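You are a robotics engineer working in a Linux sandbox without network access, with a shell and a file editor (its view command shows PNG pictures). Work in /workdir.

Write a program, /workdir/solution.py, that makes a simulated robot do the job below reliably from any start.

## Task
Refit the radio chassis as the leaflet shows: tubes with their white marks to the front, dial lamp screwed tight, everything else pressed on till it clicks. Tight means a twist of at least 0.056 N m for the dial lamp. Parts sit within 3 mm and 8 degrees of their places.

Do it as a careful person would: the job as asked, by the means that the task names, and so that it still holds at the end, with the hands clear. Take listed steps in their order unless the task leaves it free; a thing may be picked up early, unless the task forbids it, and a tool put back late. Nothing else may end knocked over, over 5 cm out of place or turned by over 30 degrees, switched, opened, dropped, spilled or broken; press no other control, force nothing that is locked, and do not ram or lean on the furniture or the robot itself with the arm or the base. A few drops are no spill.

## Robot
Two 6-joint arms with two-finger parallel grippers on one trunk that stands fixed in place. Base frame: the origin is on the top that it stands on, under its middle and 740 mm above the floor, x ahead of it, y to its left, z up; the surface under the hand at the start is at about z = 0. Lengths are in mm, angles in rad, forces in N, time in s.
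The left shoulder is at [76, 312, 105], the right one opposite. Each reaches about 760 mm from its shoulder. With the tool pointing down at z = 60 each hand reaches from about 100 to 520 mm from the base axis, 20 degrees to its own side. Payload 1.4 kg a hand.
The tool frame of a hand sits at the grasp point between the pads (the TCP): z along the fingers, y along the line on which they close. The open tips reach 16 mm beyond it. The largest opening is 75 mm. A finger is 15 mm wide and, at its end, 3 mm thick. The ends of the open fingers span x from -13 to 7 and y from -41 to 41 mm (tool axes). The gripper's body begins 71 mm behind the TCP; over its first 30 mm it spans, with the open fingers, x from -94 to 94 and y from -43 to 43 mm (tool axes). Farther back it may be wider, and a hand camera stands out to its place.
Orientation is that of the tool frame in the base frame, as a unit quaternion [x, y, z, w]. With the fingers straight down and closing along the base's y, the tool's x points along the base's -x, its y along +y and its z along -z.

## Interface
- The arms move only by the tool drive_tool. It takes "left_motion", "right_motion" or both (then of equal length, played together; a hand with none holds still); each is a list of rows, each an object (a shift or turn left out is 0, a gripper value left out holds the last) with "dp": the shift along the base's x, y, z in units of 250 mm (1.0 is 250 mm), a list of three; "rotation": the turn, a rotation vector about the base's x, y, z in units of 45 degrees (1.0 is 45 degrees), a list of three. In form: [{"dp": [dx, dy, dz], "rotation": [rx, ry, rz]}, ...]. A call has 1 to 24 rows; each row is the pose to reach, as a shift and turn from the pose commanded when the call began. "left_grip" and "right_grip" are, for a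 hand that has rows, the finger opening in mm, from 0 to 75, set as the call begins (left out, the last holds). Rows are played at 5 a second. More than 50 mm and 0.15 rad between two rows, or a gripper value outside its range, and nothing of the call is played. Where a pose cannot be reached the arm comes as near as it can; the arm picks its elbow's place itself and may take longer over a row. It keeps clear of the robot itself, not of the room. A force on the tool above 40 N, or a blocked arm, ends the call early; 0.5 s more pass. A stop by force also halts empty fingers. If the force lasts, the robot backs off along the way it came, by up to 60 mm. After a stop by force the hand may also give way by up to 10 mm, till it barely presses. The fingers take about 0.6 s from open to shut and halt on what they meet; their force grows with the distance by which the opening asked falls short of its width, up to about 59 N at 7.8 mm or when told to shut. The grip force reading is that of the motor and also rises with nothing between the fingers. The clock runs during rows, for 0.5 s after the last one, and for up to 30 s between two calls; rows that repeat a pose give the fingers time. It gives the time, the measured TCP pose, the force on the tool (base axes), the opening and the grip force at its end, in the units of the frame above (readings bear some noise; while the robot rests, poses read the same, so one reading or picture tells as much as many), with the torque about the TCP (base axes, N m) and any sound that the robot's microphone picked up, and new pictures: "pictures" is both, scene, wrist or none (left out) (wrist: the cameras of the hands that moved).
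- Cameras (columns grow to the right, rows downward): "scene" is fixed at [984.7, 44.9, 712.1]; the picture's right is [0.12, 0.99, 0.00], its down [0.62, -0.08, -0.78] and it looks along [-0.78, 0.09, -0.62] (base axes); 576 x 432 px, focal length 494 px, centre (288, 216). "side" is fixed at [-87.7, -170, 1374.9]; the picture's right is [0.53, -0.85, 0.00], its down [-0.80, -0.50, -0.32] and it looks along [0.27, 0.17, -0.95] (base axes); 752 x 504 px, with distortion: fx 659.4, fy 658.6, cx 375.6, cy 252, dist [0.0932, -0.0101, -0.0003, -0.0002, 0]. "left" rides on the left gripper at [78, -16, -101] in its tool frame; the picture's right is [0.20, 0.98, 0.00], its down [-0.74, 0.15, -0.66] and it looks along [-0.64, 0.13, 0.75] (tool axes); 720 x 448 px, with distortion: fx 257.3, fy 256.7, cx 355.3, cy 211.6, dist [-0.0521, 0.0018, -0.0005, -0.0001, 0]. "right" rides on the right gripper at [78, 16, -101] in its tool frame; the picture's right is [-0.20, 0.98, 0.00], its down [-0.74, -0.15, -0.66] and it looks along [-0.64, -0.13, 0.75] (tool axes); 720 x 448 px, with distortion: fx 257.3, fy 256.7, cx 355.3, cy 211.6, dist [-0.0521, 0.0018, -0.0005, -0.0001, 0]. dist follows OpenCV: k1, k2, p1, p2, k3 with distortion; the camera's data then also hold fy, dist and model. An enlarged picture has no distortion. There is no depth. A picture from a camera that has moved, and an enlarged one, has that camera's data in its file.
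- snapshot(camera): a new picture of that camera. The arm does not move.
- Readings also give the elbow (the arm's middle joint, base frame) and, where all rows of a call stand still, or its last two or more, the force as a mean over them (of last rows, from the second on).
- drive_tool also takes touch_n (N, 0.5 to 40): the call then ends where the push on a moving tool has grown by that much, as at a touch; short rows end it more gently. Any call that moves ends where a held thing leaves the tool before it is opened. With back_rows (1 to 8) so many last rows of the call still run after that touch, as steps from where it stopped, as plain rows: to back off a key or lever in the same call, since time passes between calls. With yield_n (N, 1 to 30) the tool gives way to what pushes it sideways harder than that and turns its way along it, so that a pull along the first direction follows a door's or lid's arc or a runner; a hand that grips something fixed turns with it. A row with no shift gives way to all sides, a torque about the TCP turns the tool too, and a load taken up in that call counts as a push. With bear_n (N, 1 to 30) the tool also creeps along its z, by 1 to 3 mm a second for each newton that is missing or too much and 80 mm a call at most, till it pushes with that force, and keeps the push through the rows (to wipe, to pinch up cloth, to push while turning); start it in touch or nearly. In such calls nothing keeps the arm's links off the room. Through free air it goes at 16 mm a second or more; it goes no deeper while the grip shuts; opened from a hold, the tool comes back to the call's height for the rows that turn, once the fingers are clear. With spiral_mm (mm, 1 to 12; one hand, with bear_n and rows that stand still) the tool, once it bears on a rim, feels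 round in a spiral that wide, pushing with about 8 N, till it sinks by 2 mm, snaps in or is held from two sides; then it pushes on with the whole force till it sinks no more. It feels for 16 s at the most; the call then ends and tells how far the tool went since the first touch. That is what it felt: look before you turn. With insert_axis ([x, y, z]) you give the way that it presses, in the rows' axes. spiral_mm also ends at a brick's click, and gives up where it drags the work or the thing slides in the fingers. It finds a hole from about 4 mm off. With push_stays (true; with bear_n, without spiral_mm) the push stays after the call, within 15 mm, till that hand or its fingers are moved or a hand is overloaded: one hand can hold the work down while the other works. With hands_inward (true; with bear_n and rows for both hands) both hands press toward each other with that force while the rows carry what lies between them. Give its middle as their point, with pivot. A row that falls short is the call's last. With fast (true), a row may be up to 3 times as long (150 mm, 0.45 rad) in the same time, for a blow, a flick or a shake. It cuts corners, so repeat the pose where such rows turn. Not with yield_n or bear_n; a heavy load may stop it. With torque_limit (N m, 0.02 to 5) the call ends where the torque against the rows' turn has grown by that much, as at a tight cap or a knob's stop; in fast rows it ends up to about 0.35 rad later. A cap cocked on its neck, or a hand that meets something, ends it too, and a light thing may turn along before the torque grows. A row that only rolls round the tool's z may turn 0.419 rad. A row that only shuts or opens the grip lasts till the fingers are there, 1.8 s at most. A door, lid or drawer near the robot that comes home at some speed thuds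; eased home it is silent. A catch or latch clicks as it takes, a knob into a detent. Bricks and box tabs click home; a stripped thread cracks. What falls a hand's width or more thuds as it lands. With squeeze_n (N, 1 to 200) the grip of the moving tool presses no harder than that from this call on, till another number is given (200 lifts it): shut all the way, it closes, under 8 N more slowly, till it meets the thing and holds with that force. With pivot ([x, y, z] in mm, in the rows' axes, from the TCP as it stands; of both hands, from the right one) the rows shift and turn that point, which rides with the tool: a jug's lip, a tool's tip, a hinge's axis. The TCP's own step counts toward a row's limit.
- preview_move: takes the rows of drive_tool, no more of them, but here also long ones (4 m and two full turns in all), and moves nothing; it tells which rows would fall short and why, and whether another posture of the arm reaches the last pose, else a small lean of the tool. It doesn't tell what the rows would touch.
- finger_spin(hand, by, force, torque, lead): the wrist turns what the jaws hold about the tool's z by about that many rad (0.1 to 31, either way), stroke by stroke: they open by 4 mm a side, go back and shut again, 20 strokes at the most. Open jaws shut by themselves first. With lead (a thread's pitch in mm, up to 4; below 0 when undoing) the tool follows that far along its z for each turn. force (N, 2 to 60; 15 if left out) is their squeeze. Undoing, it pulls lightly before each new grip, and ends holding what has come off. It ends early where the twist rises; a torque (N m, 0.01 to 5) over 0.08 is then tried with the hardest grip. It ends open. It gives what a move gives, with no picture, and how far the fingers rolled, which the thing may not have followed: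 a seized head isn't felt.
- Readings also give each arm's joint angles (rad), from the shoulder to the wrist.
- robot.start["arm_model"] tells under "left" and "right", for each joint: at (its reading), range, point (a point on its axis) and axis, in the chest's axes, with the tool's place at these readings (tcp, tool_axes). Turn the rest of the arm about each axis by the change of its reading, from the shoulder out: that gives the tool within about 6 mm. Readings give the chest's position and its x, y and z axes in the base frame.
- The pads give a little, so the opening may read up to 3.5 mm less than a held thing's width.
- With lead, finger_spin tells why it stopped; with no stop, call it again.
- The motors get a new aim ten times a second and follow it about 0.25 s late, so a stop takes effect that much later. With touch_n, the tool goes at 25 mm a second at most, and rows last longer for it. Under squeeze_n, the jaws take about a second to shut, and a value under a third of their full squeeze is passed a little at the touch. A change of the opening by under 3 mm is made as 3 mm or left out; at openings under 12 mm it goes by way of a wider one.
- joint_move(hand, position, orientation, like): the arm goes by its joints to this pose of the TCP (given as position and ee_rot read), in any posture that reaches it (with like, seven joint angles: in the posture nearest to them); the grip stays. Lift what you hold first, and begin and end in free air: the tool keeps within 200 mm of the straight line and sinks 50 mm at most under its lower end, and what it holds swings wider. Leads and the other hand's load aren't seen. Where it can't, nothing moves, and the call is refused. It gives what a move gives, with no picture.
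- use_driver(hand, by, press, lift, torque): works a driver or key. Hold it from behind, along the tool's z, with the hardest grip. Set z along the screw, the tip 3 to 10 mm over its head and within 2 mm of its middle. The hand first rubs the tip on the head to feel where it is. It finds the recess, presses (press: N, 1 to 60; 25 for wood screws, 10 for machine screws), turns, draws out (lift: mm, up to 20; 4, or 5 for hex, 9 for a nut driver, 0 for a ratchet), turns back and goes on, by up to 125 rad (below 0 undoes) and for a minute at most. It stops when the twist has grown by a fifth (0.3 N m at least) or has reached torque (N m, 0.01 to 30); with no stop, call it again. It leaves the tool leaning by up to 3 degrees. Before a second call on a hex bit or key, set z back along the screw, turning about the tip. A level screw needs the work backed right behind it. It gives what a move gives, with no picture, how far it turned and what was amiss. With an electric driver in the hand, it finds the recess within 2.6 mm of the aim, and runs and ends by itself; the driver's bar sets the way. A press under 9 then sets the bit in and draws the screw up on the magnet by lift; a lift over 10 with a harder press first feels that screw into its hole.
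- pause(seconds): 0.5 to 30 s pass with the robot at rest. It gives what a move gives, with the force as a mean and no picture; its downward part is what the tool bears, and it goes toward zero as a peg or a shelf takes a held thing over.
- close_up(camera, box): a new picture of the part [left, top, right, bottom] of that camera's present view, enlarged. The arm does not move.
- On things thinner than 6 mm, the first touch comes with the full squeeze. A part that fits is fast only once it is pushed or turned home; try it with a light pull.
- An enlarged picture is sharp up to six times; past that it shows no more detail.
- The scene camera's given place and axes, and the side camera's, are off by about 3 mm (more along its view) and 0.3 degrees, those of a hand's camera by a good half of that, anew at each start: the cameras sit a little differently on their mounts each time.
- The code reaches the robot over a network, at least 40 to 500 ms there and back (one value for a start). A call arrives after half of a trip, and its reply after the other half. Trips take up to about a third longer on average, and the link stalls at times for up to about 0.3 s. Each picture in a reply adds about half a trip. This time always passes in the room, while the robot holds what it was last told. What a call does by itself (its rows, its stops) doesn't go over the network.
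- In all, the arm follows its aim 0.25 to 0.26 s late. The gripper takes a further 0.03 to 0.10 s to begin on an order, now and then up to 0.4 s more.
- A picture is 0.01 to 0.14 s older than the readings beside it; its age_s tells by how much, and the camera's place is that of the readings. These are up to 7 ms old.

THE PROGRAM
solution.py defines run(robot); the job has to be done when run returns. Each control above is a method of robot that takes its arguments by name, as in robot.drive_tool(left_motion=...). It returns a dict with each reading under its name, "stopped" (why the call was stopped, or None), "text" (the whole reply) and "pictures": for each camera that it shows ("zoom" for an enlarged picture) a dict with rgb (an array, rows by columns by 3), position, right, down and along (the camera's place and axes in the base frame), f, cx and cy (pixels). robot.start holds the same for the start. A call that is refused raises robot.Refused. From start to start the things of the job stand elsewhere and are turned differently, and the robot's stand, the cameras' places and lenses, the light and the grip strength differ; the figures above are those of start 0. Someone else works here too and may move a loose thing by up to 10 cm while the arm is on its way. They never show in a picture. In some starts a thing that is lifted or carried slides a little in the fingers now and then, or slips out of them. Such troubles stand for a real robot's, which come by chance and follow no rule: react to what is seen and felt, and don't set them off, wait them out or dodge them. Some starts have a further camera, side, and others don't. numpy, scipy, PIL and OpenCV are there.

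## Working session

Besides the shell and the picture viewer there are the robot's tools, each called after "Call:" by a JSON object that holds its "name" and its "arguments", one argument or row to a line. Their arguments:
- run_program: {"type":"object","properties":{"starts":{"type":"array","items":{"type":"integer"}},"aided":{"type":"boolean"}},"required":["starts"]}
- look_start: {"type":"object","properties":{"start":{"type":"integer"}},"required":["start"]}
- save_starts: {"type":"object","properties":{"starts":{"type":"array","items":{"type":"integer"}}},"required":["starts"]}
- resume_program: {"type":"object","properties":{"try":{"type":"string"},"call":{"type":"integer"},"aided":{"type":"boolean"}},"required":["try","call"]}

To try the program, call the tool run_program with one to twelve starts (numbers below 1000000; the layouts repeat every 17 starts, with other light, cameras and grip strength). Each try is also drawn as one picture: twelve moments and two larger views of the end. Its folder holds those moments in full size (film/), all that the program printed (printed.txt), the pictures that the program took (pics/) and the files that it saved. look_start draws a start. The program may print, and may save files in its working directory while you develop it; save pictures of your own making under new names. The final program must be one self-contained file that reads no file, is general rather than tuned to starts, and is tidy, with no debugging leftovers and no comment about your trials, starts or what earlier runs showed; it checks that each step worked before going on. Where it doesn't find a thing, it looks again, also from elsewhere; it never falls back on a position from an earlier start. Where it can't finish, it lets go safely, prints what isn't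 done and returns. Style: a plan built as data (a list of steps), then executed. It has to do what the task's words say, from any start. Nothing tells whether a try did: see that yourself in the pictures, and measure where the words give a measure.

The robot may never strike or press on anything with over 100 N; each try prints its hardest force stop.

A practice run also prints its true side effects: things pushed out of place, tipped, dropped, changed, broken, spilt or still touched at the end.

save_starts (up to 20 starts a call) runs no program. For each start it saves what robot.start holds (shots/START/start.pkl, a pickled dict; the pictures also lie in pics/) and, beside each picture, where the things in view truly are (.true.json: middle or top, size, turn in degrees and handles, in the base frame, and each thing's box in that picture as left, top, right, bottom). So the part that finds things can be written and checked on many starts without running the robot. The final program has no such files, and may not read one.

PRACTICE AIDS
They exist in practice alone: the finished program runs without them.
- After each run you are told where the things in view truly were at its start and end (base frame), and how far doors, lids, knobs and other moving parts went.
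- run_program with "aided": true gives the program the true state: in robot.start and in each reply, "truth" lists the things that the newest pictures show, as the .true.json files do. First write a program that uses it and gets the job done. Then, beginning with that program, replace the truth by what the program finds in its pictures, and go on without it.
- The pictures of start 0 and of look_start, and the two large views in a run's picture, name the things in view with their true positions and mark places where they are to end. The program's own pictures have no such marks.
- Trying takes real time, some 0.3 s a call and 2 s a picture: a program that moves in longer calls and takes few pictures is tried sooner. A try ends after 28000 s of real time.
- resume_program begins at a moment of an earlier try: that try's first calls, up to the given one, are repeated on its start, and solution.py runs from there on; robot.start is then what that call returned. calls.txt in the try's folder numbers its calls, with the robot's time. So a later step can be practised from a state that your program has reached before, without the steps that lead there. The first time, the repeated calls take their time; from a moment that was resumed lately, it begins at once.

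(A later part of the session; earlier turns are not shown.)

```bash
cd /workdir && cat src/60_world.py src/62_search.py src/63_locate.py
```

```text
# ---------------------------------------------------------------- what is known of the table


class Part(Body):
    def __init__(self, kind, pose):
        super().__init__(PART_SHAPES[kind], pose)
        self.kind, self.spec = kind, KINDS[kind]
        self.views = []  # recent pictures of it where it is now
        self.inspected, self.inspections = False, 0  # whether and how often it has just been seen from close by
        self.keyed = False  # its pose also tells where its mark is
        self.fitted = False

    @property
    def middle(self):
        return apply(self.pose, np.array([0, 0, self.shape.high[2] / 2]))


class World:
    def __init__(self):
        not_found_yet = shift(x=5000)
        self.board, self.chassis, self.leaflet = (
            Body(shape(), not_found_yet) for shape in (board_shape, chassis_shape, leaflet_shape))
        self.robot = [Body(robot_shape(side), np.eye(4)) for side in SIDES.values()]
        self.radio, self.parts = [self.board, self.chassis], []
        self.failed_tools = []  # arms and poses of their tools that have not worked

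    @property
    def fixtures(self):
        return [self.board, self.chassis, self.leaflet]

    def bodies(self, without=None):
        return self.fixtures + [part for part in self.parts if part is not without]

    def loose(self, kind=None):
        return [part for part in self.parts if not part.fitted and kind in (None, part.kind)]

    def missing(self, kind):
        return KINDS[kind].count - sum(part.kind == kind for part in self.parts)

    def seat(self, kind, place):
        return self.chassis.pose @ shift(*place, KINDS[kind].seat)

    def mistrust(self, arm, tools):
        """A cost for the poses of an arm's tool that are like ones that have not worked."""
        misses = [difference(tool, tools) for other, tool in self.failed_tools if other is arm]
        return sum(3.0 * (norm(miss[:, :3]) < 30) * (norm(miss[:, 3:]) < 25 * DEG) for miss in misses)

    def may_roll_off(self, part):
        """Whether a part lies on its side with its middle at or beyond the edge of what bears it."""
        (x, y, z), a = part.middle, spread(0, 2 * np.pi, 0.8)
        lowest = self.floor(x + 8 * np.cos(a), y + 8 * np.sin(a)).min()
        return lean(part.pose) > 45 * DEG and z - part.shape.high[0] > lowest + 3

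    def floor(self, x, y):
        """The height of the table or of the fixture on it."""
        points = stack(x, y, 110)
        for _ in range(12):
            points[..., 2] -= distance_to(self.fixtures, points)
        return points[..., 2]

    def freedom(self, part, slack):
        """How closely the place where a part rests ties its pose, as an information matrix."""
        if lean(part.pose) < 6 * DEG:
            x, y, z = apply(part.pose, part.shape.skin(8)).T
            floor = self.floor(x, y)
            if np.ptp(floor) < 1 or floor.min() > z.min() + 5:
                return certainty(slack, slack, 0.3, 0.004, 0.004, 0.001)
        return certainty(slack, slack, 0.5 * slack, *[0.04 * slack] * 3)

    def free_spots(self, part, radius, apart):
        """Points of the table or the felt with a level and empty circle around them, the nearest first."""
        x, y = grid(np.arange(130, 500, 20), np.arange(-500, 600, 20))
        a = spread(0, 2 * np.pi, 0.8)
        around = self.floor(x[:, None] + radius * np.cos(a), y[:, None] + radius * np.sin(a))
        spots = stack(x, y, around.mean(1))
        free = distance_to(self.bodies(part), spots + (0, 0, radius + 5)) > radius + 4
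        free &= (np.ptp(around, axis=1) < 1) & (spots[:, 2] < FELT + 1) & (np.hypot(x - 60, np.abs(y) - 300) > 170)
        chosen = np.zeros((0, 3))
        for spot in sorted(spots[free], key=lambda spot: norm(spot - (300, 0.7 * part.middle[1], 0))):
            if (norm(chosen - spot) > apart).all():
                chosen = np.vstack([chosen, spot])
        return chosen

    def upright_rests(self, part):
        if part.kind in RACK_HOLES:
            holes = [self.board.pose @ shift(*at, 12) for at in RACK_HOLES[part.kind]]
            others = [other for other in self.parts if other is not part]
            return [hole for hole in holes if distance_to(others, origin(hole) + (0, 0, 25)) > 15]
        return list(shift(*self.free_spots(part, 30, 50).T))

    def lying_rests(self, part):
        radius, length = part.shape.high[[0, 2]]
        return [shift(*spot + (0, 0, radius)) @ turn("z", yaw) @ turn("y", 90 * DEG) @ shift(z=-length / 2)
                for spot in self.free_spots(part, min(length / 2 + 15, 52), 75)[:12]
                for yaw in spread(0, 2 * np.pi, 45 * DEG)]
# ---------------------------------------------------------------- finding parts in pictures

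CELL = 5.0
TABLE_X, TABLE_Y = np.arange(10, 720, CELL), np.arange(-640, 740, CELL)
AROUND = spread(0, 2 * np.pi, 3 * DEG)


def colour_shares(tones, colour):
    """How likely the tones are of this colour, and how likely of the table, the felt or the wood."""
    def likelihood(name):
        mean, deviation = COLOURS[name]
        return np.exp(-0.5 * norm((tones - mean) / deviation) ** 2) / np.prod(deviation)

    own, plain = likelihood(colour), sum(likelihood(name) for name in ("table", "felt", "wood"))
    return own / (own + plain + 10), plain / (own + plain + 10)


def on_ring(part, radius, height, angles):
    points = stack(radius * np.cos(angles), radius * np.sin(angles), height)
    return apply(part.pose, points.reshape(-1, 3)).reshape(points.shape)


def colour_contrast(views, part, bodies):
    """How much more of the part's colour lies inside its outline than just outside."""
    inside, outside = [np.zeros(10)], [np.zeros(10)]
    skin = apply(part.pose, part.shape.skin(4))
    for view in views:
        corners = skin[cv2.convexHull(np.float32(view.project(skin)), returnPoints=False)[:, 0]]
        spokes = np.linspace(corners, np.roll(corners, 1, 0), 3, endpoint=False).reshape(-1, 3) - part.middle
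        for found, spoke in ((inside, 0.3 * spokes), (inside, 0.8 * spokes), (outside, spokes + 3.5 * unit(spokes))):
            points = part.middle + spoke
            found.append(colour_shares(view.tones(points[view.sees(points, bodies)]), part.spec.colour)[0])
    return np.concatenate(inside).mean() - np.concatenate(outside).mean()


def shade_contrast(views, part, bodies):
    """How much darker the part is where it should be, if its ends are the right way round."""
    found = [np.zeros(30)]
    for view in views:
        for pair in part.spec.shades:
            points = np.array([on_ring(part, *ring, AROUND) for ring in pair])
            sight = unit(origin(view.pose) - points[1])
            facing = (sight * unit(points[1] - on_ring(part, 0, pair[1][1], AROUND))).sum(1) > 0.5
            seen = facing & view.sees(points[0], [part, *bodies]) & view.sees(points[1], bodies)
            found.append(np.diff(view.tones(points)[:, seen, 2], axis=0)[0])
    return np.concatenate(found).mean()


def read_mark(views, part, bodies):
    """By what angle a tube's white mark is off its -x side, and how sure that is."""
    angles, flank = np.arange(-180, 180) * DEG, 11
    radius, height = np.array(part.spec.mark).T[..., None]
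    total, weight = np.zeros(len(angles)), np.zeros(len(angles))
    for view in views:
        fit = register([view], [part], bodies, part.middle, certainty(1, 1, 0.3, 0.003, 0.003, 0.001), (1.5, 1, 0.8))
        points = on_ring(Body(part.shape, fit.move @ part.pose), radius, height, angles + np.pi)
        eye = origin(inverse(part.pose) @ view.pose)
        frontal = np.maximum(np.cos(angles + np.pi - np.arctan2(eye[1], eye[0])) - 0.55, 0) / 0.45
        sharp = view.focal[0] / norm(eye) * min(1, 2 * norm(eye[:2]) / norm(eye))
        light = ndimage.uniform_filter1d(view.tones(points)[..., 2], 7, mode="wrap")
        ridge = light - (np.roll(light, flank, 1) + np.roll(light, -flank, 1)) / 2
        seen = view.sees(points.reshape(-1, 3), bodies).reshape(light.shape) * frontal * sharp ** 2
        total, weight = total + (seen * ridge).mean(0), weight + seen.mean(0)
    score = total / (weight + 0.1)
    near = (score.argmax() + np.arange(-6, 7)) % len(angles)
    peak = np.maximum(score[near] - 0.6 * score.max(), 1e-9)
    return wrap(angles[near[6]] + peak @ np.arange(-6, 7) * DEG / peak.sum()), total[near[6]] * (score.max() > 0.3)


class Search:
    """Looks for loose parts all over the table: colours suggest places, outlines decide."""

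    def __init__(self, world, views):
        views = [copy(view).hide([apply(world.board.pose, BOARD_LABEL)], 2) for view in views]
        self.world, self.views = world, views
        x, y = grid(TABLE_X, TABLE_Y)
        self.floor = stack(x, y, world.floor(x, y))
        self.cells = self.floor + (0, 0, 14)
        self.weights, self.tones = np.zeros((len(views), len(x))), np.zeros((len(views), len(x), 3))
        usual = np.where(self.floor[:, 2:] < 1, COLOURS["table"][0], COLOURS["felt"][0])
        for view, weight, tones in zip(views, self.weights, self.tones):
            away = norm(self.cells - origin(view.pose))
            seen = (away < 560) & (self.floor[:, 2] < PLATE + 2)
            seen[seen] = view.sees(self.cells[seen], world.bodies() + world.robot)
            plain = seen & (self.floor[:, 2] < FELT + 1)
            if plain.sum() > 300:
                cast = view.cast + np.median(view.tones(self.cells[plain]) - usual[plain], 0)
                view.cast = cast.clip((-0.1, -0.1, -0.5), (0.1, 0.1, 0.5))
            weight[seen], tones[seen] = (300 / np.maximum(away[seen], 180)) ** 3, view.tones(self.cells[seen])

    def votes(self, colour, radius):
        """How well each cell suits the middle of a patch of this colour with plain surroundings."""
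        def blurred(values, width):
            return ndimage.gaussian_filter(values.reshape(len(TABLE_X), -1), width / CELL).ravel()

        free = distance_to(self.world.bodies() + self.world.robot, self.cells, 6) > 5
        weights = free * (self.floor[:, 2] < FELT + 1) * self.weights / (self.weights.sum(0) + 0.1)
        own, plain = ((share * weights).sum(0) for share in colour_shares(self.tones, colour))
        surround = blurred(plain, 2.5 * radius) / (blurred(weights.sum(0), 2.5 * radius) + 0.02)
        return blurred(own, 0.5 * radius) * np.clip(3 * surround - 0.9, 0, 1)

    def best_views(self, point):
        weights = self.weights[:, norm(self.cells[:, :2] - point[:2]) < 25].mean(1)
        return [self.views[i] for i in np.argsort(-weights)[:4] if weights[i] > 0.2 * weights.max()]

    def judge(self, kind, pose):
        """Fit a part to the pictures from this pose on, and score the result."""
        part, others = Part(kind, pose), self.world.bodies() + self.world.robot
        part.views = self.best_views(part.middle)
        fit = register(part.views, [part], others, part.middle, self.world.freedom(part, 4), (4, 2.5, 1.5, 1))
        part.pose, support = fit.move @ pose, fit.quality * fit.count / (fit.count + 6)
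        if support < 0.4:
            return 0, part
        colour, shade = colour_contrast(part.views, part, others), shade_contrast(part.views, part, others)
        return support + 0.4 * colour + 0.5 * np.clip(shade, -0.2, 0.2) + 0.08 * min(part.pose[2, 2], 0), part

    def in_racks(self, kind, count):
        holes = [self.world.board.pose @ shift(*at, 12) for at in RACK_HOLES.get(kind, [])]
        found = [self.judge(kind, hole) for hole in holes if distance_to(self.world.parts, origin(hole) + (0, 0, 25)) > 5]
        return [(score, part) for score, part in found if score > np.mean(part.spec.showing)]

    def around(self, kind, cells):
        """The best fit of the part with its middle over one of these cells."""
        shape, views = PART_SHAPES[kind], self.best_views(self.cells[cells].mean(0))
        tilts = (0, 90, 180) if np.ptp(self.floor[cells, 2]) < 2 else (0, 28, 90, 180)
        turns = np.vstack([turn("z", spread(0, 2 * np.pi, 14 / (1 + shape.high[2] * np.sin(tilt)))) @ turn("y", tilt)
                           for tilt in np.array(tilts) * DEG]) @ shift(z=-shape.high[2] / 2)
        turns = shift(z=-apply(turns, shape.skin(4))[..., 2].min(1)) @ turns
        poses = (shift(*self.floor[cells].T)[:, None] @ turns).reshape(-1, 4, 4)
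        totals, counts = sum((np.array(edge_scores(view, shape, poses, 2, 2)) for view in views), np.zeros((2, 1)))
        scores, found = totals / (counts + 10 * len(views) + 1) + np.zeros(len(poses)), []
        for _ in range(4):
            best = poses[scores.argmax()]
            found.append(self.judge(kind, best))
            scores[poses[:, :3, 2] @ best[:3, 2] > np.cos(25 * DEG)] = -np.inf
        return max(found, key=lambda candidate: candidate[0])

    def on_table(self, kind, count):
        radius, _, length = PART_SHAPES[kind].high
        votes, found = self.votes(KINDS[kind].colour, radius), []
        for _ in range(count + 3):
            if votes.max() < 0.2:
                break
            away = norm(self.cells[:, :2] - self.cells[votes.argmax(), :2])
            score, part = self.around(kind, np.flatnonzero((away < length / 2 + 6) & (votes > 0.4 * votes.max())))
            votes[away < radius + 5] = 0
            if score > part.spec.showing[0]:
                votes[distance_to([part], self.cells, 11) < 10] = 0
                found.append((score, part))
        return found

    def find(self, kind, count):
        """Add up to so many parts of this kind to the world; tell how many are still missing."""
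        for candidates in (self.in_racks, self.on_table):
            for _, part in sorted(candidates(kind, count) if count else [], key=lambda found: -found[0]):
                if count and distance_to(self.world.parts, part.middle) > 5:
                    self.world.parts.append(part)
                    count -= 1
        return count

    def again(self, part):
        """Find a known part anew close to where it was; tell whether it is there."""
        self.world.parts.remove(part)
        cells = np.flatnonzero(norm(self.cells[:, :2] - part.middle[:2]) < 13)
        (kept, same), (score, other) = self.judge(part.kind, part.pose), self.around(part.kind, cells)
        self.world.parts.append(part)
        if kept + 0.05 > score:
            score, part.pose = kept, same.pose
        else:
            part.pose, part.keyed = other.pose, False
        return score > part.spec.showing[1]

    def confirms(self, part):
        """False if the views show a part's place well and the part is not in it."""
        views = [view for view in self.views if norm(origin(view.pose) - part.middle) < 380]
        fit = register(views, [part], self.world.bodies(part) + self.world.robot, part.middle,
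                       self.world.freedom(part, 3), (3, 2, 1.5, 1))
        return fit.quality > 0.35 or fit.count < 30

    def worth_a_look(self, kinds, near, tried):
        """A point where a missing part's colour shows, or else one that the views have not shown well."""
        lack = (self.floor[:, 2] < PLATE + 2) / (1 + (2 * self.weights.sum(0)) ** 2)
        lack = ndimage.gaussian_filter(lack.reshape(len(TABLE_X), -1), 45 / CELL, mode="constant").ravel()
        appeal = 0.6 * lack / (1 + norm(self.cells[:, :2] - near[:2]) / 200)
        appeal += np.max([self.votes(KINDS[kind].colour, PART_SHAPES[kind].high[0]) for kind in kinds], 0)
        for point in tried:
            appeal *= 1 - 0.75 * np.exp(-(norm(self.cells - point) / 70) ** 2)
        return self.cells[appeal.argmax()]
# ---------------------------------------------------------------- finding the board, the chassis and the leaflet


def flattened(pose):
    return shift(*origin(pose)[:2]) @ turn("z", heading(pose))


def locate(views, shapes, guess, ranges, step):
    """The pose on the table, within these ranges of x, y and turn, at which the shapes' edges show best."""
    for blur, thin in ((3, 5), (1.5, 2)):
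        x, y, yaw = grid(*[spread(-half, half, s) for half, s in zip(ranges, (step, step, step / 260))])
        poses = guess @ shift(x, y) @ turn("z", yaw)
        guess = poses[sum(edge_scores(view, shape, poses, blur, thin)[0] for view in views for shape in shapes).argmax()]
        ranges, step = (1.5 * step, 1.5 * step, 1.5 * step / 260), step / 3
    return guess


def settle(views, body, others, slack=5):
    """Fit a thing that stands on the table to the pictures."""
    fit = register(views, [body], others, origin(body.pose), certainty(slack, slack, 1, 0.002, 0.002, slack / 200))
    body.pose = flattened(fit.move @ body.pose)
    return fit


def locate_radio(view, world):
    """Find the board and the chassis in a fixed camera's picture; tell how well they fit."""
    board, chassis = world.board, world.chassis
    board.pose = locate([view], [board.shape, chassis.shape], shift(350, 0), (170, 350, 0.3), 10)
    settle([view], board, [])
    chassis.pose = locate([view], [chassis.shape], board.pose, (100, 110, 0.25), 7)
    fit = register([view], [chassis], [], origin(view.pose), certainty(5, 5, 5, 0.006, 0.006, 0.006))
    view.pose = inverse(fit.move) @ view.pose
    return min(settle([view], chassis, []).quality, settle([view], board, [chassis]).quality)
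```

```bash
cd /workdir && cat src/65_plan.py src/70_sight.py src/75_scout.py
```

```text
# ---------------------------------------------------------------- choosing grasps and paths

PITCHES = np.arange(-140, 141, 10) * DEG  # between the tool and the part's axis; above 0 the camera sees its side
SPINS = np.arange(24) * 15 * DEG
FINGER_GAP = 5  # room between an open finger and the part
CARRY_COST, RESCUE_COST = 4.0, 12.0

Carry = namedtuple("Carry", "arm hold grasp seat goal final cost")
NO_CARRY = Carry(*[None] * 6, np.inf)

# poses: a place, by the part's turn about its own axis; ahead: the cost of the carries that follow from there.
# costs: that and the cost of each grasp there; fair: a total cost at which no later station is worth trying.
Station = namedtuple("Station", "poses final costs ahead fair")


def grasp_at(height, depth, pitch, spin):
    return turn("z", spin) @ shift(z=height) @ turn("y", -pitch) @ HAND_DOWN @ shift(z=-depth)


@lru_cache(None)
def grasps(kind):
    """The tool's poses in a part's frame, by hold, pitch and spin."""
    height, depth, _ = np.array(KINDS[kind].holds).T[:, :, None, None]
    return grasp_at(height, depth, PITCHES[:, None], SPINS)


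def lift_of(part, pose):
    """How far above this pose the part, or the open hand around it, starts and ends a journey."""
    if lean(pose) > 45 * DEG:
        return 42
    on_chassis = origin(pose)[2] > PLATE - 3
    return max(part.shape.high[2] - part.spec.holds[0][0] + 25, on_chassis * (part.spec.gates[0] + 20 - origin(pose)[2]))


def hand_costs(arm, world, part, poses, holding, opening, push=0):
    """How awkward it is to hold the part at these poses with these grasps; infinite where it cannot be done."""
    tools = poses @ holding
    lift = lift_of(part, poses.reshape(-1, 4, 4)[0])
    (q, _), room = arm.model.joints(np.array([tools, backed_off(tools, lift)]))
    pressing = q + deflection(q, origin(inverse(holding)), (0, 0, -push))
    room = np.minimum(room.min(0), joint_room(pressing) + 0.04)
    usable = (room > (0.01 if arm.load else 0.04)) & (tools[:, 2, 2] < -0.3)
    usable &= lag(q, pressing) < 1.15 * MOST_LAG
    costs = np.where(usable, 0.5 * (1 + tools[:, 2, 2]) + (np.maximum(0.25 - room, 0) / 0.2) ** 2, np.inf)
    costs += (np.maximum(lag(q, pressing) - 85, 0) / 20) ** 2 + world.mistrust(arm, tools)
    if usable.any():
        gap = arm.clearance(q[usable], world.bodies(part), opening, enough=8)
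        tightness = 2 * (1 - gap / 8) ** 2 + 1.5 * np.maximum(2 - gap, 0)
        costs[usable] += np.where(gap > (-2.5 if arm.load else 0), tightness, np.inf)
    return costs


def grasp_costs(arms, world, part, pose, seating=False):
    """The cost of each grasp at this pose: by the part's turn about its own axis, arm, hold, pitch and spin."""
    table = grasps(part.kind)
    costs = np.full((len(arms), *table.shape[:3]), np.inf, np.float32)
    for arm, arm_costs in zip(arms, costs):
        for hold, (_, _, width) in enumerate(part.spec.holds):
            down = (pose @ table[hold])[..., 2, 2] < -0.3
            arm_costs[hold][down] = 0.2 * hold + hand_costs(
                arm, world, part, pose, table[hold][down], width + 2 * FINGER_GAP, seating * part.spec.push)
    costs += seating * ((PITCHES[:, None] - 15 * DEG) / (25 * DEG)) ** 2
    return np.stack([np.roll(costs, -k, -1) for k in range(len(SPINS))])


def stations(arms, world, part, seat, due):
    """Where the part may be brought: its seat if it is due, then places to take it anew, ever more carries away."""
    table = grasp_costs(arms, world, part, seat, True)[:1 if part.keyed else None]
    if np.isinf(table).all():
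        raise Setback(f"no hand has room at the place of the {part.spec.name}")
    if due:
        yield Station(seat @ turn("z", SPINS[:len(table)]), origin(seat)[2] > RACK, table, 0, CARRY_COST + 2)
    onward = table.min(0)
    for carries, rests in enumerate([world.upright_rests, world.lying_rests, world.upright_rests], 1):
        before, rests = onward, rests(part)
        detours = [(norm(origin(rest) - part.middle) + norm(origin(rest) - origin(seat))) / 1000 for rest in rests]
        for tried, i in enumerate(np.argsort(detours), 1):
            table = grasp_costs(arms, world, part, rests[i])
            ahead = (table + before).min((1, 2, 3, 4)) + CARRY_COST + detours[i]
            table += ahead.reshape(-1, 1, 1, 1, 1)
            onward = np.minimum(onward, table.min(0))
            fair = CARRY_COST * carries + (1 + 0.1 * tried if tried < len(rests) else CARRY_COST + 2)
            yield Station(rests[i] @ turn("z", SPINS), False, table, ahead, fair)


def plan_carry(arms, world, part, seat, due):
    """The next carry on the part's way to its seat."""
    picking, best = grasp_costs(arms, world, part, part.pose)[0], NO_CARRY
    for station in stations(arms, world, part, seat, due) if np.isfinite(picking).any() else []:
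        costs = picking + station.costs
        spin, arm, *grasp = np.unravel_index(costs.argmin(), costs.shape)
        if costs.min() < best.cost:
            best = Carry(arms[arm], part.spec.holds[grasp[0]], grasps(part.kind)[tuple(grasp)], seat,
                         station.poses[spin], station.final, costs.min())
        if best.cost < station.fair:
            break
    return best


def plan_rescue(arms, world, part, seat):
    """Any grasp that gets a part out of a tight place: with the fingertips, by wedging it aside, or end to end."""
    length, width = part.shape.high[2], part.spec.holds[0][2]
    heights = np.arange(5, length - 5)
    heights = heights[np.abs(2 * np.interp(heights, *part.shape.profile[::-1]) - width) < 0.7]
    random, count, options = np.random.default_rng(len(world.failed_tools)), 30000, []
    spin, tilt, depth, aside = random.uniform((0, -1, 2, -1), (2 * np.pi, 1, 12, 1), (count, 4)).T
    holds = [(width, random.choice(heights, count), tilt * PITCHES[-1], 0, 8 * aside),
             (length, length / 2 + 0 * tilt, np.sign(tilt) * 80 * DEG + tilt * 20 * DEG, 90 * DEG, 2 * aside)]
    for span, height, pitch, twist, offset in holds[:1 + (length < 65)]:
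        table = grasp_at(height, depth, pitch, spin) @ turn("z", twist) @ shift(y=offset)
        tools = part.pose @ table
        fair = np.flatnonzero((tools[:, 2, 2] < -0.5) & (np.abs(tools[:, 2, 1]) < 0.6))[:4000]
        for arm in arms if len(fair) else []:
            costs = hand_costs(arm, world, part, part.pose, table[fair], span + 2 * FINGER_GAP)
            costs += ((np.maximum(depth - 6, 0) / 4) ** 2 + (offset / 5) ** 2 + (height / length - 0.6) ** 2)[fair]
            best = fair[costs.argmin()]
            options.append(Carry(arm, (height[best], depth[best], span), table[best], seat, None, False,
                                 RESCUE_COST + costs.min()))
    return min(options, key=lambda carry: carry.cost, default=NO_CARRY)


def replan_carry(arms, world, carry):
    """The carry, with another goal if it has none or the part has slid so that its goal is out of reach."""
    def costs(goals, final):
        return hand_costs(arm, world, part, goals, arm.grasp, carry.hold[2] + 2 * FINGER_GAP, final * part.spec.push)

    arm, part, best = carry.arm, carry.arm.load, NO_CARRY
    if carry.goal is not None and np.isfinite(costs(carry.goal[None], carry.final)).all():
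        return carry
    for station in stations(arms, world, part, carry.seat, carry.final):
        total = costs(station.poses, station.final) + np.minimum(station.ahead, 2 * RESCUE_COST)
        if total.min() < best.cost:
            best = carry._replace(goal=station.poses[total.argmin()], final=station.final, cost=total.min())
        if best.cost < station.fair:
            break
    if best is NO_CARRY:
        raise Setback(f"there is no place in reach for the {part.spec.name}")
    return best


def plan_twist(arms, world, part):
    """The arm and the first grasp of the longest stroke about the part's axis, and the angle of that stroke."""
    hold, options = part.spec.holds[-1], []
    for arm in arms:
        for holding in grasps(part.kind)[-1, np.abs(PITCHES - 5 * DEG) < 20 * DEG]:
            ends = hand_costs(arm, world, part, part.pose, holding, hold[2] + 2 * FINGER_GAP)
            q, room = arm.model.joints(part.pose @ holding)
            free = (room > 0.07) & (arm.clearance(q, world.bodies(part), hold[2] + 20) > 3)
            for first, steps in zip(*grid(np.flatnonzero(np.isfinite(ends)), np.arange(2, 13))):
                way = (first - np.arange(steps + 1)) % len(SPINS)
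                if free[way].all() and np.abs(np.diff(q[way, 5])).max() < 1:
                    cost = ends[way[[0, -1]]].mean() + 24 / steps + 40 * (1 + holding[0, 2, 2])
                    options.append((Carry(arm, hold, holding[first], part.pose, part.pose, True, cost), SPINS[steps]))
    if not options:
        raise Setback(f"no hand has room to turn the {part.spec.name}")
    return min(options, key=lambda option: option[0].cost)


def plan_path(arm, bodies, goal, opening):
    """Straight legs in joint space from where the arm is to the goal, as clear of everything as can be."""
    start, grasp = arm.q, arm.grasp if arm.load else None

    def ways_out(q):
        up, back = grid((30, 70, 120, 180), (0, 70))
        moves = shift(-back * np.cos(q[0]), -back * np.sin(q[0]), up)
        lifted = arm.solve(moves @ arm.trim @ arm.model.tool(q))[0].clip(JOINT_LOW + 0.09, JOINT_HIGH - 0.09)
        lifted[:, 2] = np.maximum(lifted[:, 2], STRETCHED - 0.1)
        return [q, *lifted, np.r_[q[0], arm.rest[1:5], q[5]]]

    def dense(a, b):
        return np.linspace(a, b, 2 + int(np.abs(b - a) @ (500, 450, 400, 300, 230, 110) / 14))

    ends = np.array([start, goal])
    end_points, end_gaps = origin(arm.model.tool(ends)), arm.clearance(ends, bodies, opening, grasp)

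    @lru_cache(None)
    def shortfall(i, j):
        path = dense(stops[i], stops[j])
        away = norm(origin(arm.model.tool(path))[:, None] - end_points)
        wanted = np.minimum((end_gaps - 2 + 0.25 * away).min(1), 16)
        return max(0, (wanted - arm.clearance(path, bodies, opening, grasp)).max())

    stops = ways_out(start) + ways_out(goal)
    count = len(stops) // 2
    routes = [[(a, b) for a, b in ((0, i), (i, count + j), (count + j, count)) if a != b]
              for i in range(count) for j in range(count)]
    routes.sort(key=lambda route: sum(len(dense(stops[a], stops[b])) + 3 for a, b in route))
    route = next((route for route in routes if not any(shortfall(*leg) for leg in route)), None)
    route = route or min(routes, key=lambda route: max(shortfall(*leg) for leg in route))
    if max(shortfall(*leg) for leg in route) > 12:
        raise Setback("there is no free path")
    return [dense(stops[a], stops[b]) for a, b in route]


def plan_viewpoint(arm, world, unseen, target, distance, way, earlier):
    """The cost and the joint angles of a look at the target about this way, unlike the earlier views."""
    bearing, tilt, roll, scale = grid(spread(0, 2 * np.pi, 0.5), np.arange(0, 61, 12) * DEG,
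                                      spread(0, 2 * np.pi, 0.4), (0.8, 1, 1.25))
    tools = turn("z", bearing) @ turn("y", -tilt) @ turn("z", roll - bearing) @ HAND_DOWN
    cameras = tools @ arm.model.camera_mount()
    sight = rotate(cameras, unit(np.array([[0, -0.35, 1]])))[:, 0]
    tools[:, :3, 3] = target - distance * scale[:, None] * sight - origin(cameras)
    q, room = arm.model.joints(tools)
    cost = 3 * (1 - sight @ unit(np.array(way))) + np.abs(scale - 1) + 0.15 * np.abs(q - arm.q).max(1)
    cost, bodies = cost + world.mistrust(arm, tools), world.bodies()
    for view in earlier:
        cost += 1.5 * np.exp(-(norm(unit(target - origin(view.pose)) - sight) / 0.35) ** 2)
    best = np.argsort(np.where(room > 0.1, cost, np.inf))[:min(300, (room > 0.1).sum())]
    if len(best):
        rays = target - sight[best, None] * np.linspace(0.2 * distance, 0.8 * distance, 16)[:, None]
        free = arm.clearance(q[best], [*bodies, *unseen], 75) > 15
        free &= distance_to([*bodies, arm.robot], rays, 4).min(1) > 3
        if free.any():
            return cost[best[free][0]], q[best[free][0]]
    return np.inf, None
# ---------------------------------------------------------------- looking

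WIDE = (6, 4, 2.5, 1.5, 1, 0.8)
CLOSE = (3, 2, 1.5, 1, 0.8)
POOR_FIT = 0.35


class Eyes:
    """Takes pictures and keeps the arms and the world in step with them."""

    def __init__(self, link, world):
        self.link, self.world = link, world

    def picture(self, camera):
        picture = self.link.call("snapshot", camera=camera)["pictures"][camera]
        return View(picture, camera_pose(picture))

    def look(self, arm):
        """A view from the hand's camera, placed by the edges of the board and the chassis."""
        view, model = self.picture(arm.side), arm.model
        tool = model.tool(arm.q, arm.strain)
        view.pose, view.posture = tool @ model.camera_mount(), (arm, arm.q, arm.strain)
        view.hide([apply(tool, hull) for hull in hand_hulls(arm.opening)], 3)
        doubt = model.uncertainty(arm.q, arm.strain)
        if np.diag(doubt)[3:].max() > 0.012 ** 2:
            turns = stack(*grid(spread(-0.135, 0.135, 0.01), spread(-0.135, 0.135, 0.01), spread(-0.075, 0.075, 0.03)))
            moves = motion(np.c_[0 * turns, rotate(view.pose, turns)], origin(view.pose))
            scores = sum(edge_scores(view, mark.shape, moves @ mark.pose, 1.5, 3)[0] for mark in self.world.radio)
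            self.place(view, inverse(moves[scores.argmax()]) @ view.pose, certainty(10, 10, 10, 0.06, 0.06, 0.06))
        else:
            self.place(view, view.pose, np.linalg.inv(9 * doubt))
        arm.trim = view.pose @ inverse(model.tool(arm.q, arm.strain) @ model.camera_mount())
        if arm.load:
            arm.load.pose = arm.tool @ inverse(arm.grasp)
        return view

    def place(self, view, guess, prior):
        """Find the view's pose from a guess, and let its arm learn from it."""
        (arm, q, strain), world = view.posture, self.world
        others = [*world.parts, world.leaflet, arm.robot]
        fit = register([view.moved(guess)], world.radio, others, origin(guess), prior, WIDE)
        if fit.quality > 0.45 and fit.count > 40:
            view.pose = inverse(fit.move) @ guess
            arm.model.learn(q, strain, view.pose, fit.information)
            arm.robot.pose = shift(*arm.model.terms[18:20])
        return fit

    def recalibrate(self, views):
        """Correct the board's pose beside the chassis, and then the views and what the arms have learnt."""
        (board, chassis), loose = self.world.radio, certainty(8, 8, 8, 0.03, 0.03, 0.03)
        information, pull, about = certainty(10, 10, 0.01, 1e-5, 1e-5, 0.03), np.zeros(6), origin(board.pose)
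        for view in views:
            view.posture[0].model.fixes.clear()
            fits = [register([view], [body], self.world.radio, about, loose, WIDE) for body in (chassis, board)]
            if min(fit.quality for fit in fits) > 0.45:
                weight = np.linalg.inv(sum(np.linalg.inv(fit.information + loose) for fit in fits))
                information += weight
                pull += weight @ difference(*[fit.move @ board.pose for fit in fits])
        board.pose = flattened(motion(np.linalg.solve(information, pull), about) @ board.pose)
        for view in views:
            self.place(view, view.pose, loose)

    def refit(self, part, views, prior, about=None):
        """Correct a part's pose if the views show it there; tell whether they do."""
        about = part.middle if about is None else about
        fit = register(views, [part], self.world.bodies(part), about, prior, CLOSE)
        if fit.quality > POOR_FIT:
            part.pose = fit.move @ part.pose
        return fit.quality > POOR_FIT or fit.count < 12

    def check(self, part, view):
        """Correct where a resting part is; its height is better known than one view could tell."""
        if not self.refit(part, [view], certainty(2.5, 2.5, 0.1, 0.004, 0.004, 0.03 * np.sin(lean(part.pose)) + 0.001)):
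            part.inspected = False
            raise Setback(f"the {part.spec.name} is not where it was")

    @staticmethod
    def slip_prior(tool):
        """A part slides downward in the fingers, or turns about the line on which they close."""
        return certainty(0.4, 0.4, 1.2, 1, 1, 1) + certainty(9, 0.7, 9, 0.004, 0.012, 0.004, axes=tool)

    def check_load(self, arm):
        """Look at the held part and correct the grasp."""
        view, part = self.look(arm), arm.load
        if arm.empty:
            raise Setback(f"the {part.spec.name} has left the fingers")
        part.views = [view] + [old.moved(view.pose) for old in part.views[:1]]
        part.pose = arm.tool @ inverse(arm.first_grasp)
        self.refit(part, part.views, self.slip_prior(arm.tool), origin(arm.tool))
        arm.grasp = inverse(part.pose) @ arm.tool

    def better_grasp(self, arm, rival=None):
        """A grasp, this one or any, that the last view of the held part shows much better than the known one."""
        part, view, tool = arm.load, arm.load.views[0], arm.tool
        if rival is None:
            x, z, pitch = grid(spread(-21, 21, 2), spread(-21, 21, 2), spread(-0.6, 0.6, 0.07))
            poses = tool @ shift(x, 0, z) @ turn("y", pitch) @ inverse(arm.grasp)
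            totals, counts = edge_scores(view, part.shape, poses, 2, 2)
            sideways = norm(rotate(tool, stack(x, 0, z))[:, :2])
            rival = inverse(poses[(totals / (counts + 10) - 0.003 * sideways).argmax()]) @ tool
        poses = tool @ inverse(np.array([arm.grasp, rival]))
        fits = [register([view], [Body(part.shape, pose)], self.world.bodies(part), origin(tool),
                         self.slip_prior(tool) / 4, CLOSE) for pose in poses]
        known, other = (fit.quality * fit.count / (fit.count + 10) for fit in fits)
        return inverse(fits[1].move @ poses[1]) @ tool if other > max(known + 0.1, POOR_FIT) else None
# ---------------------------------------------------------------- moving about and finding things

CEILING = Body(Shape().block((0, -900, 0), (900, 900, 125)), np.eye(4))  # no loose part stands higher
BEHIND_BOARD = Shape().block((145, -900, 0), (600, 900, 270), slope=LEAFLET_SLOPE)  # where the leaflet may be
SURVEY = {"left": [(0, 100, 49), (0, -20, 49), (20, 330, 30), (-20, 300, 30), (-190, 150, 0), (170, 200, 0)],
          "right": [(0, -100, 49), (0, -150, 30), (0, -320, 9), (-170, -300, 0), (170, -330, 0), (-190, -80, 0),
                    (170, -60, 0)]}  # points of the board's frame


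class Arms(list):
    """Both arms: one works while the other is parked."""

    def __init__(self, link, world):
        super().__init__(Arm(link, side) for side in SIDES)
        self.world = world

    def swing(self, arm, q, opening, unseen):
        bodies = [*self.world.bodies(arm.load), *unseen]
        self.world.failed_tools.append((arm, arm.model.tool(q)))
        arm.follow(plan_path(arm, bodies, q, opening or arm.opening), FAST, grip=opening)
        self.world.failed_tools.pop()

    def park(self, unseen=(), but=None):
        for arm in self:
            if arm is not but and not arm.parked:
                self.swing(arm, arm.rest, None, unseen)

    def travel(self, arm, q, opening=None, unseen=()):
        self.park(unseen, arm)
        self.swing(arm, q, opening, unseen)


class Scout:
    """Finds the things on the table and keeps track of the loose parts."""

    def __init__(self, arms, eyes, world):
        self.arms, self.eyes, self.world = arms, eyes, world
        self.tried = []  # where it has looked in vain for what is missing

    def view_of(self, target, distance, way=(0, 0, -1), earlier=(), unseen=(), arms=None):
        """A list with a new view of the target; it is empty if no arm can get one."""
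        options = [(*plan_viewpoint(arm, self.world, unseen, target, distance, way, earlier), arm)
                   for arm in arms or self.arms]
        _, q, arm = min(options, key=lambda option: option[0])
        if q is None:
            return []
        self.arms.travel(arm, q, 75, unseen)
        return [self.eyes.look(arm)]

    def find_radio(self):
        """Locate the board and the chassis from afar; return the view that shows them best."""
        def located(camera):
            view = self.eyes.picture(camera)
            return locate_radio(view, self.world), view, self.world.board.pose, self.world.chassis.pose

        self.arms.park([CEILING])
        found = [located(camera) for camera in self.eyes.link.robot.start["pictures"] if camera not in SIDES]
        for arm in self.arms:
            if max(quality for quality, *_ in found) < POOR_FIT:
                self.arms.travel(arm, arm.rest * (-0.3, 1, 1, 1, 1, 1), unseen=[CEILING])
                found.append(located(arm.side))
        _, view, self.world.board.pose, self.world.chassis.pose = max(found, key=lambda result: result[0])
        return view

    def survey(self):
        """Find the radio, the leaflet and the parts."""
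        world, views = self.world, []
        overview = self.find_radio()
        unseen = [CEILING, Body(BEHIND_BOARD, world.board.pose)]
        for arm in self.arms:
            arm.model.forget()
            for count, target in enumerate(np.array(SURVEY[arm.side], float), 1):
                views += self.view_of(apply(world.board.pose, target), 290, earlier=views, unseen=unseen, arms=[arm])
                if count in (2, len(SURVEY[arm.side])):
                    self.eyes.recalibrate(views)
            if len(arm.model.fixes) < 3:
                raise Setback("the radio was not found")
        world.leaflet.pose = locate([overview, *views], [world.leaflet.shape], world.board.pose @ shift(210),
                                    (110, 330, 0.4), 10)
        settle([overview, *views], world.leaflet, world.radio)
        self.seek(views, KINDS, origin(world.board.pose))

    def seek(self, views, kinds, near):
        """Look around, beginning near this point, until no part of these kinds is missing."""
        for _ in range(12):
            search = Search(self.world, views)
            kinds = [kind for kind in kinds if search.find(kind, self.world.missing(kind))]
            if not kinds:
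                return self.tried.clear()
            self.tried.append(search.worth_a_look(kinds, near, self.tried))
            views = views + self.view_of(self.tried[-1], 260, earlier=views, unseen=[CEILING])

    def inspect(self, part):
        """Look at a loose part from close by, and at whether its neighbours are still where they were."""
        if lean(part.pose) > 60 * DEG:
            bearings = heading(part.pose @ turn("y", -90 * DEG)) + np.array([0, 180]) * DEG
        elif part.spec.mark:
            bearings = heading(part.pose) + np.array([-20, 20]) * DEG
        else:
            bearings = np.array([-50, 50]) * DEG
        views = []
        for bearing in bearings + (0, 90, -90, 180)[part.inspections % 4] * DEG:
            way = np.cos(bearing), np.sin(bearing), -1 if part.spec.mark else -1.5
            views += self.view_of(part.middle, 210, way, views)
        part.inspections += 1
        search = Search(self.world, views)
        lost = [other for other in self.world.loose() if other is not part and not search.confirms(other)]
        if not search.again(part):
            lost.append(part)
        elif part.spec.mark and lean(part.pose) < 20 * DEG:
            angle, sureness = read_mark(views, part, self.world.bodies(part))
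            if sureness > 0.12:
                part.pose, part.keyed = part.pose @ turn("z", angle), True
            part.inspected = part.keyed
        else:
            part.inspected = True
        if lost:
            self.world.parts[:] = [other for other in self.world.parts if other not in lost]
            self.seek(views, {other.kind for other in lost}, lost[-1].middle)
```

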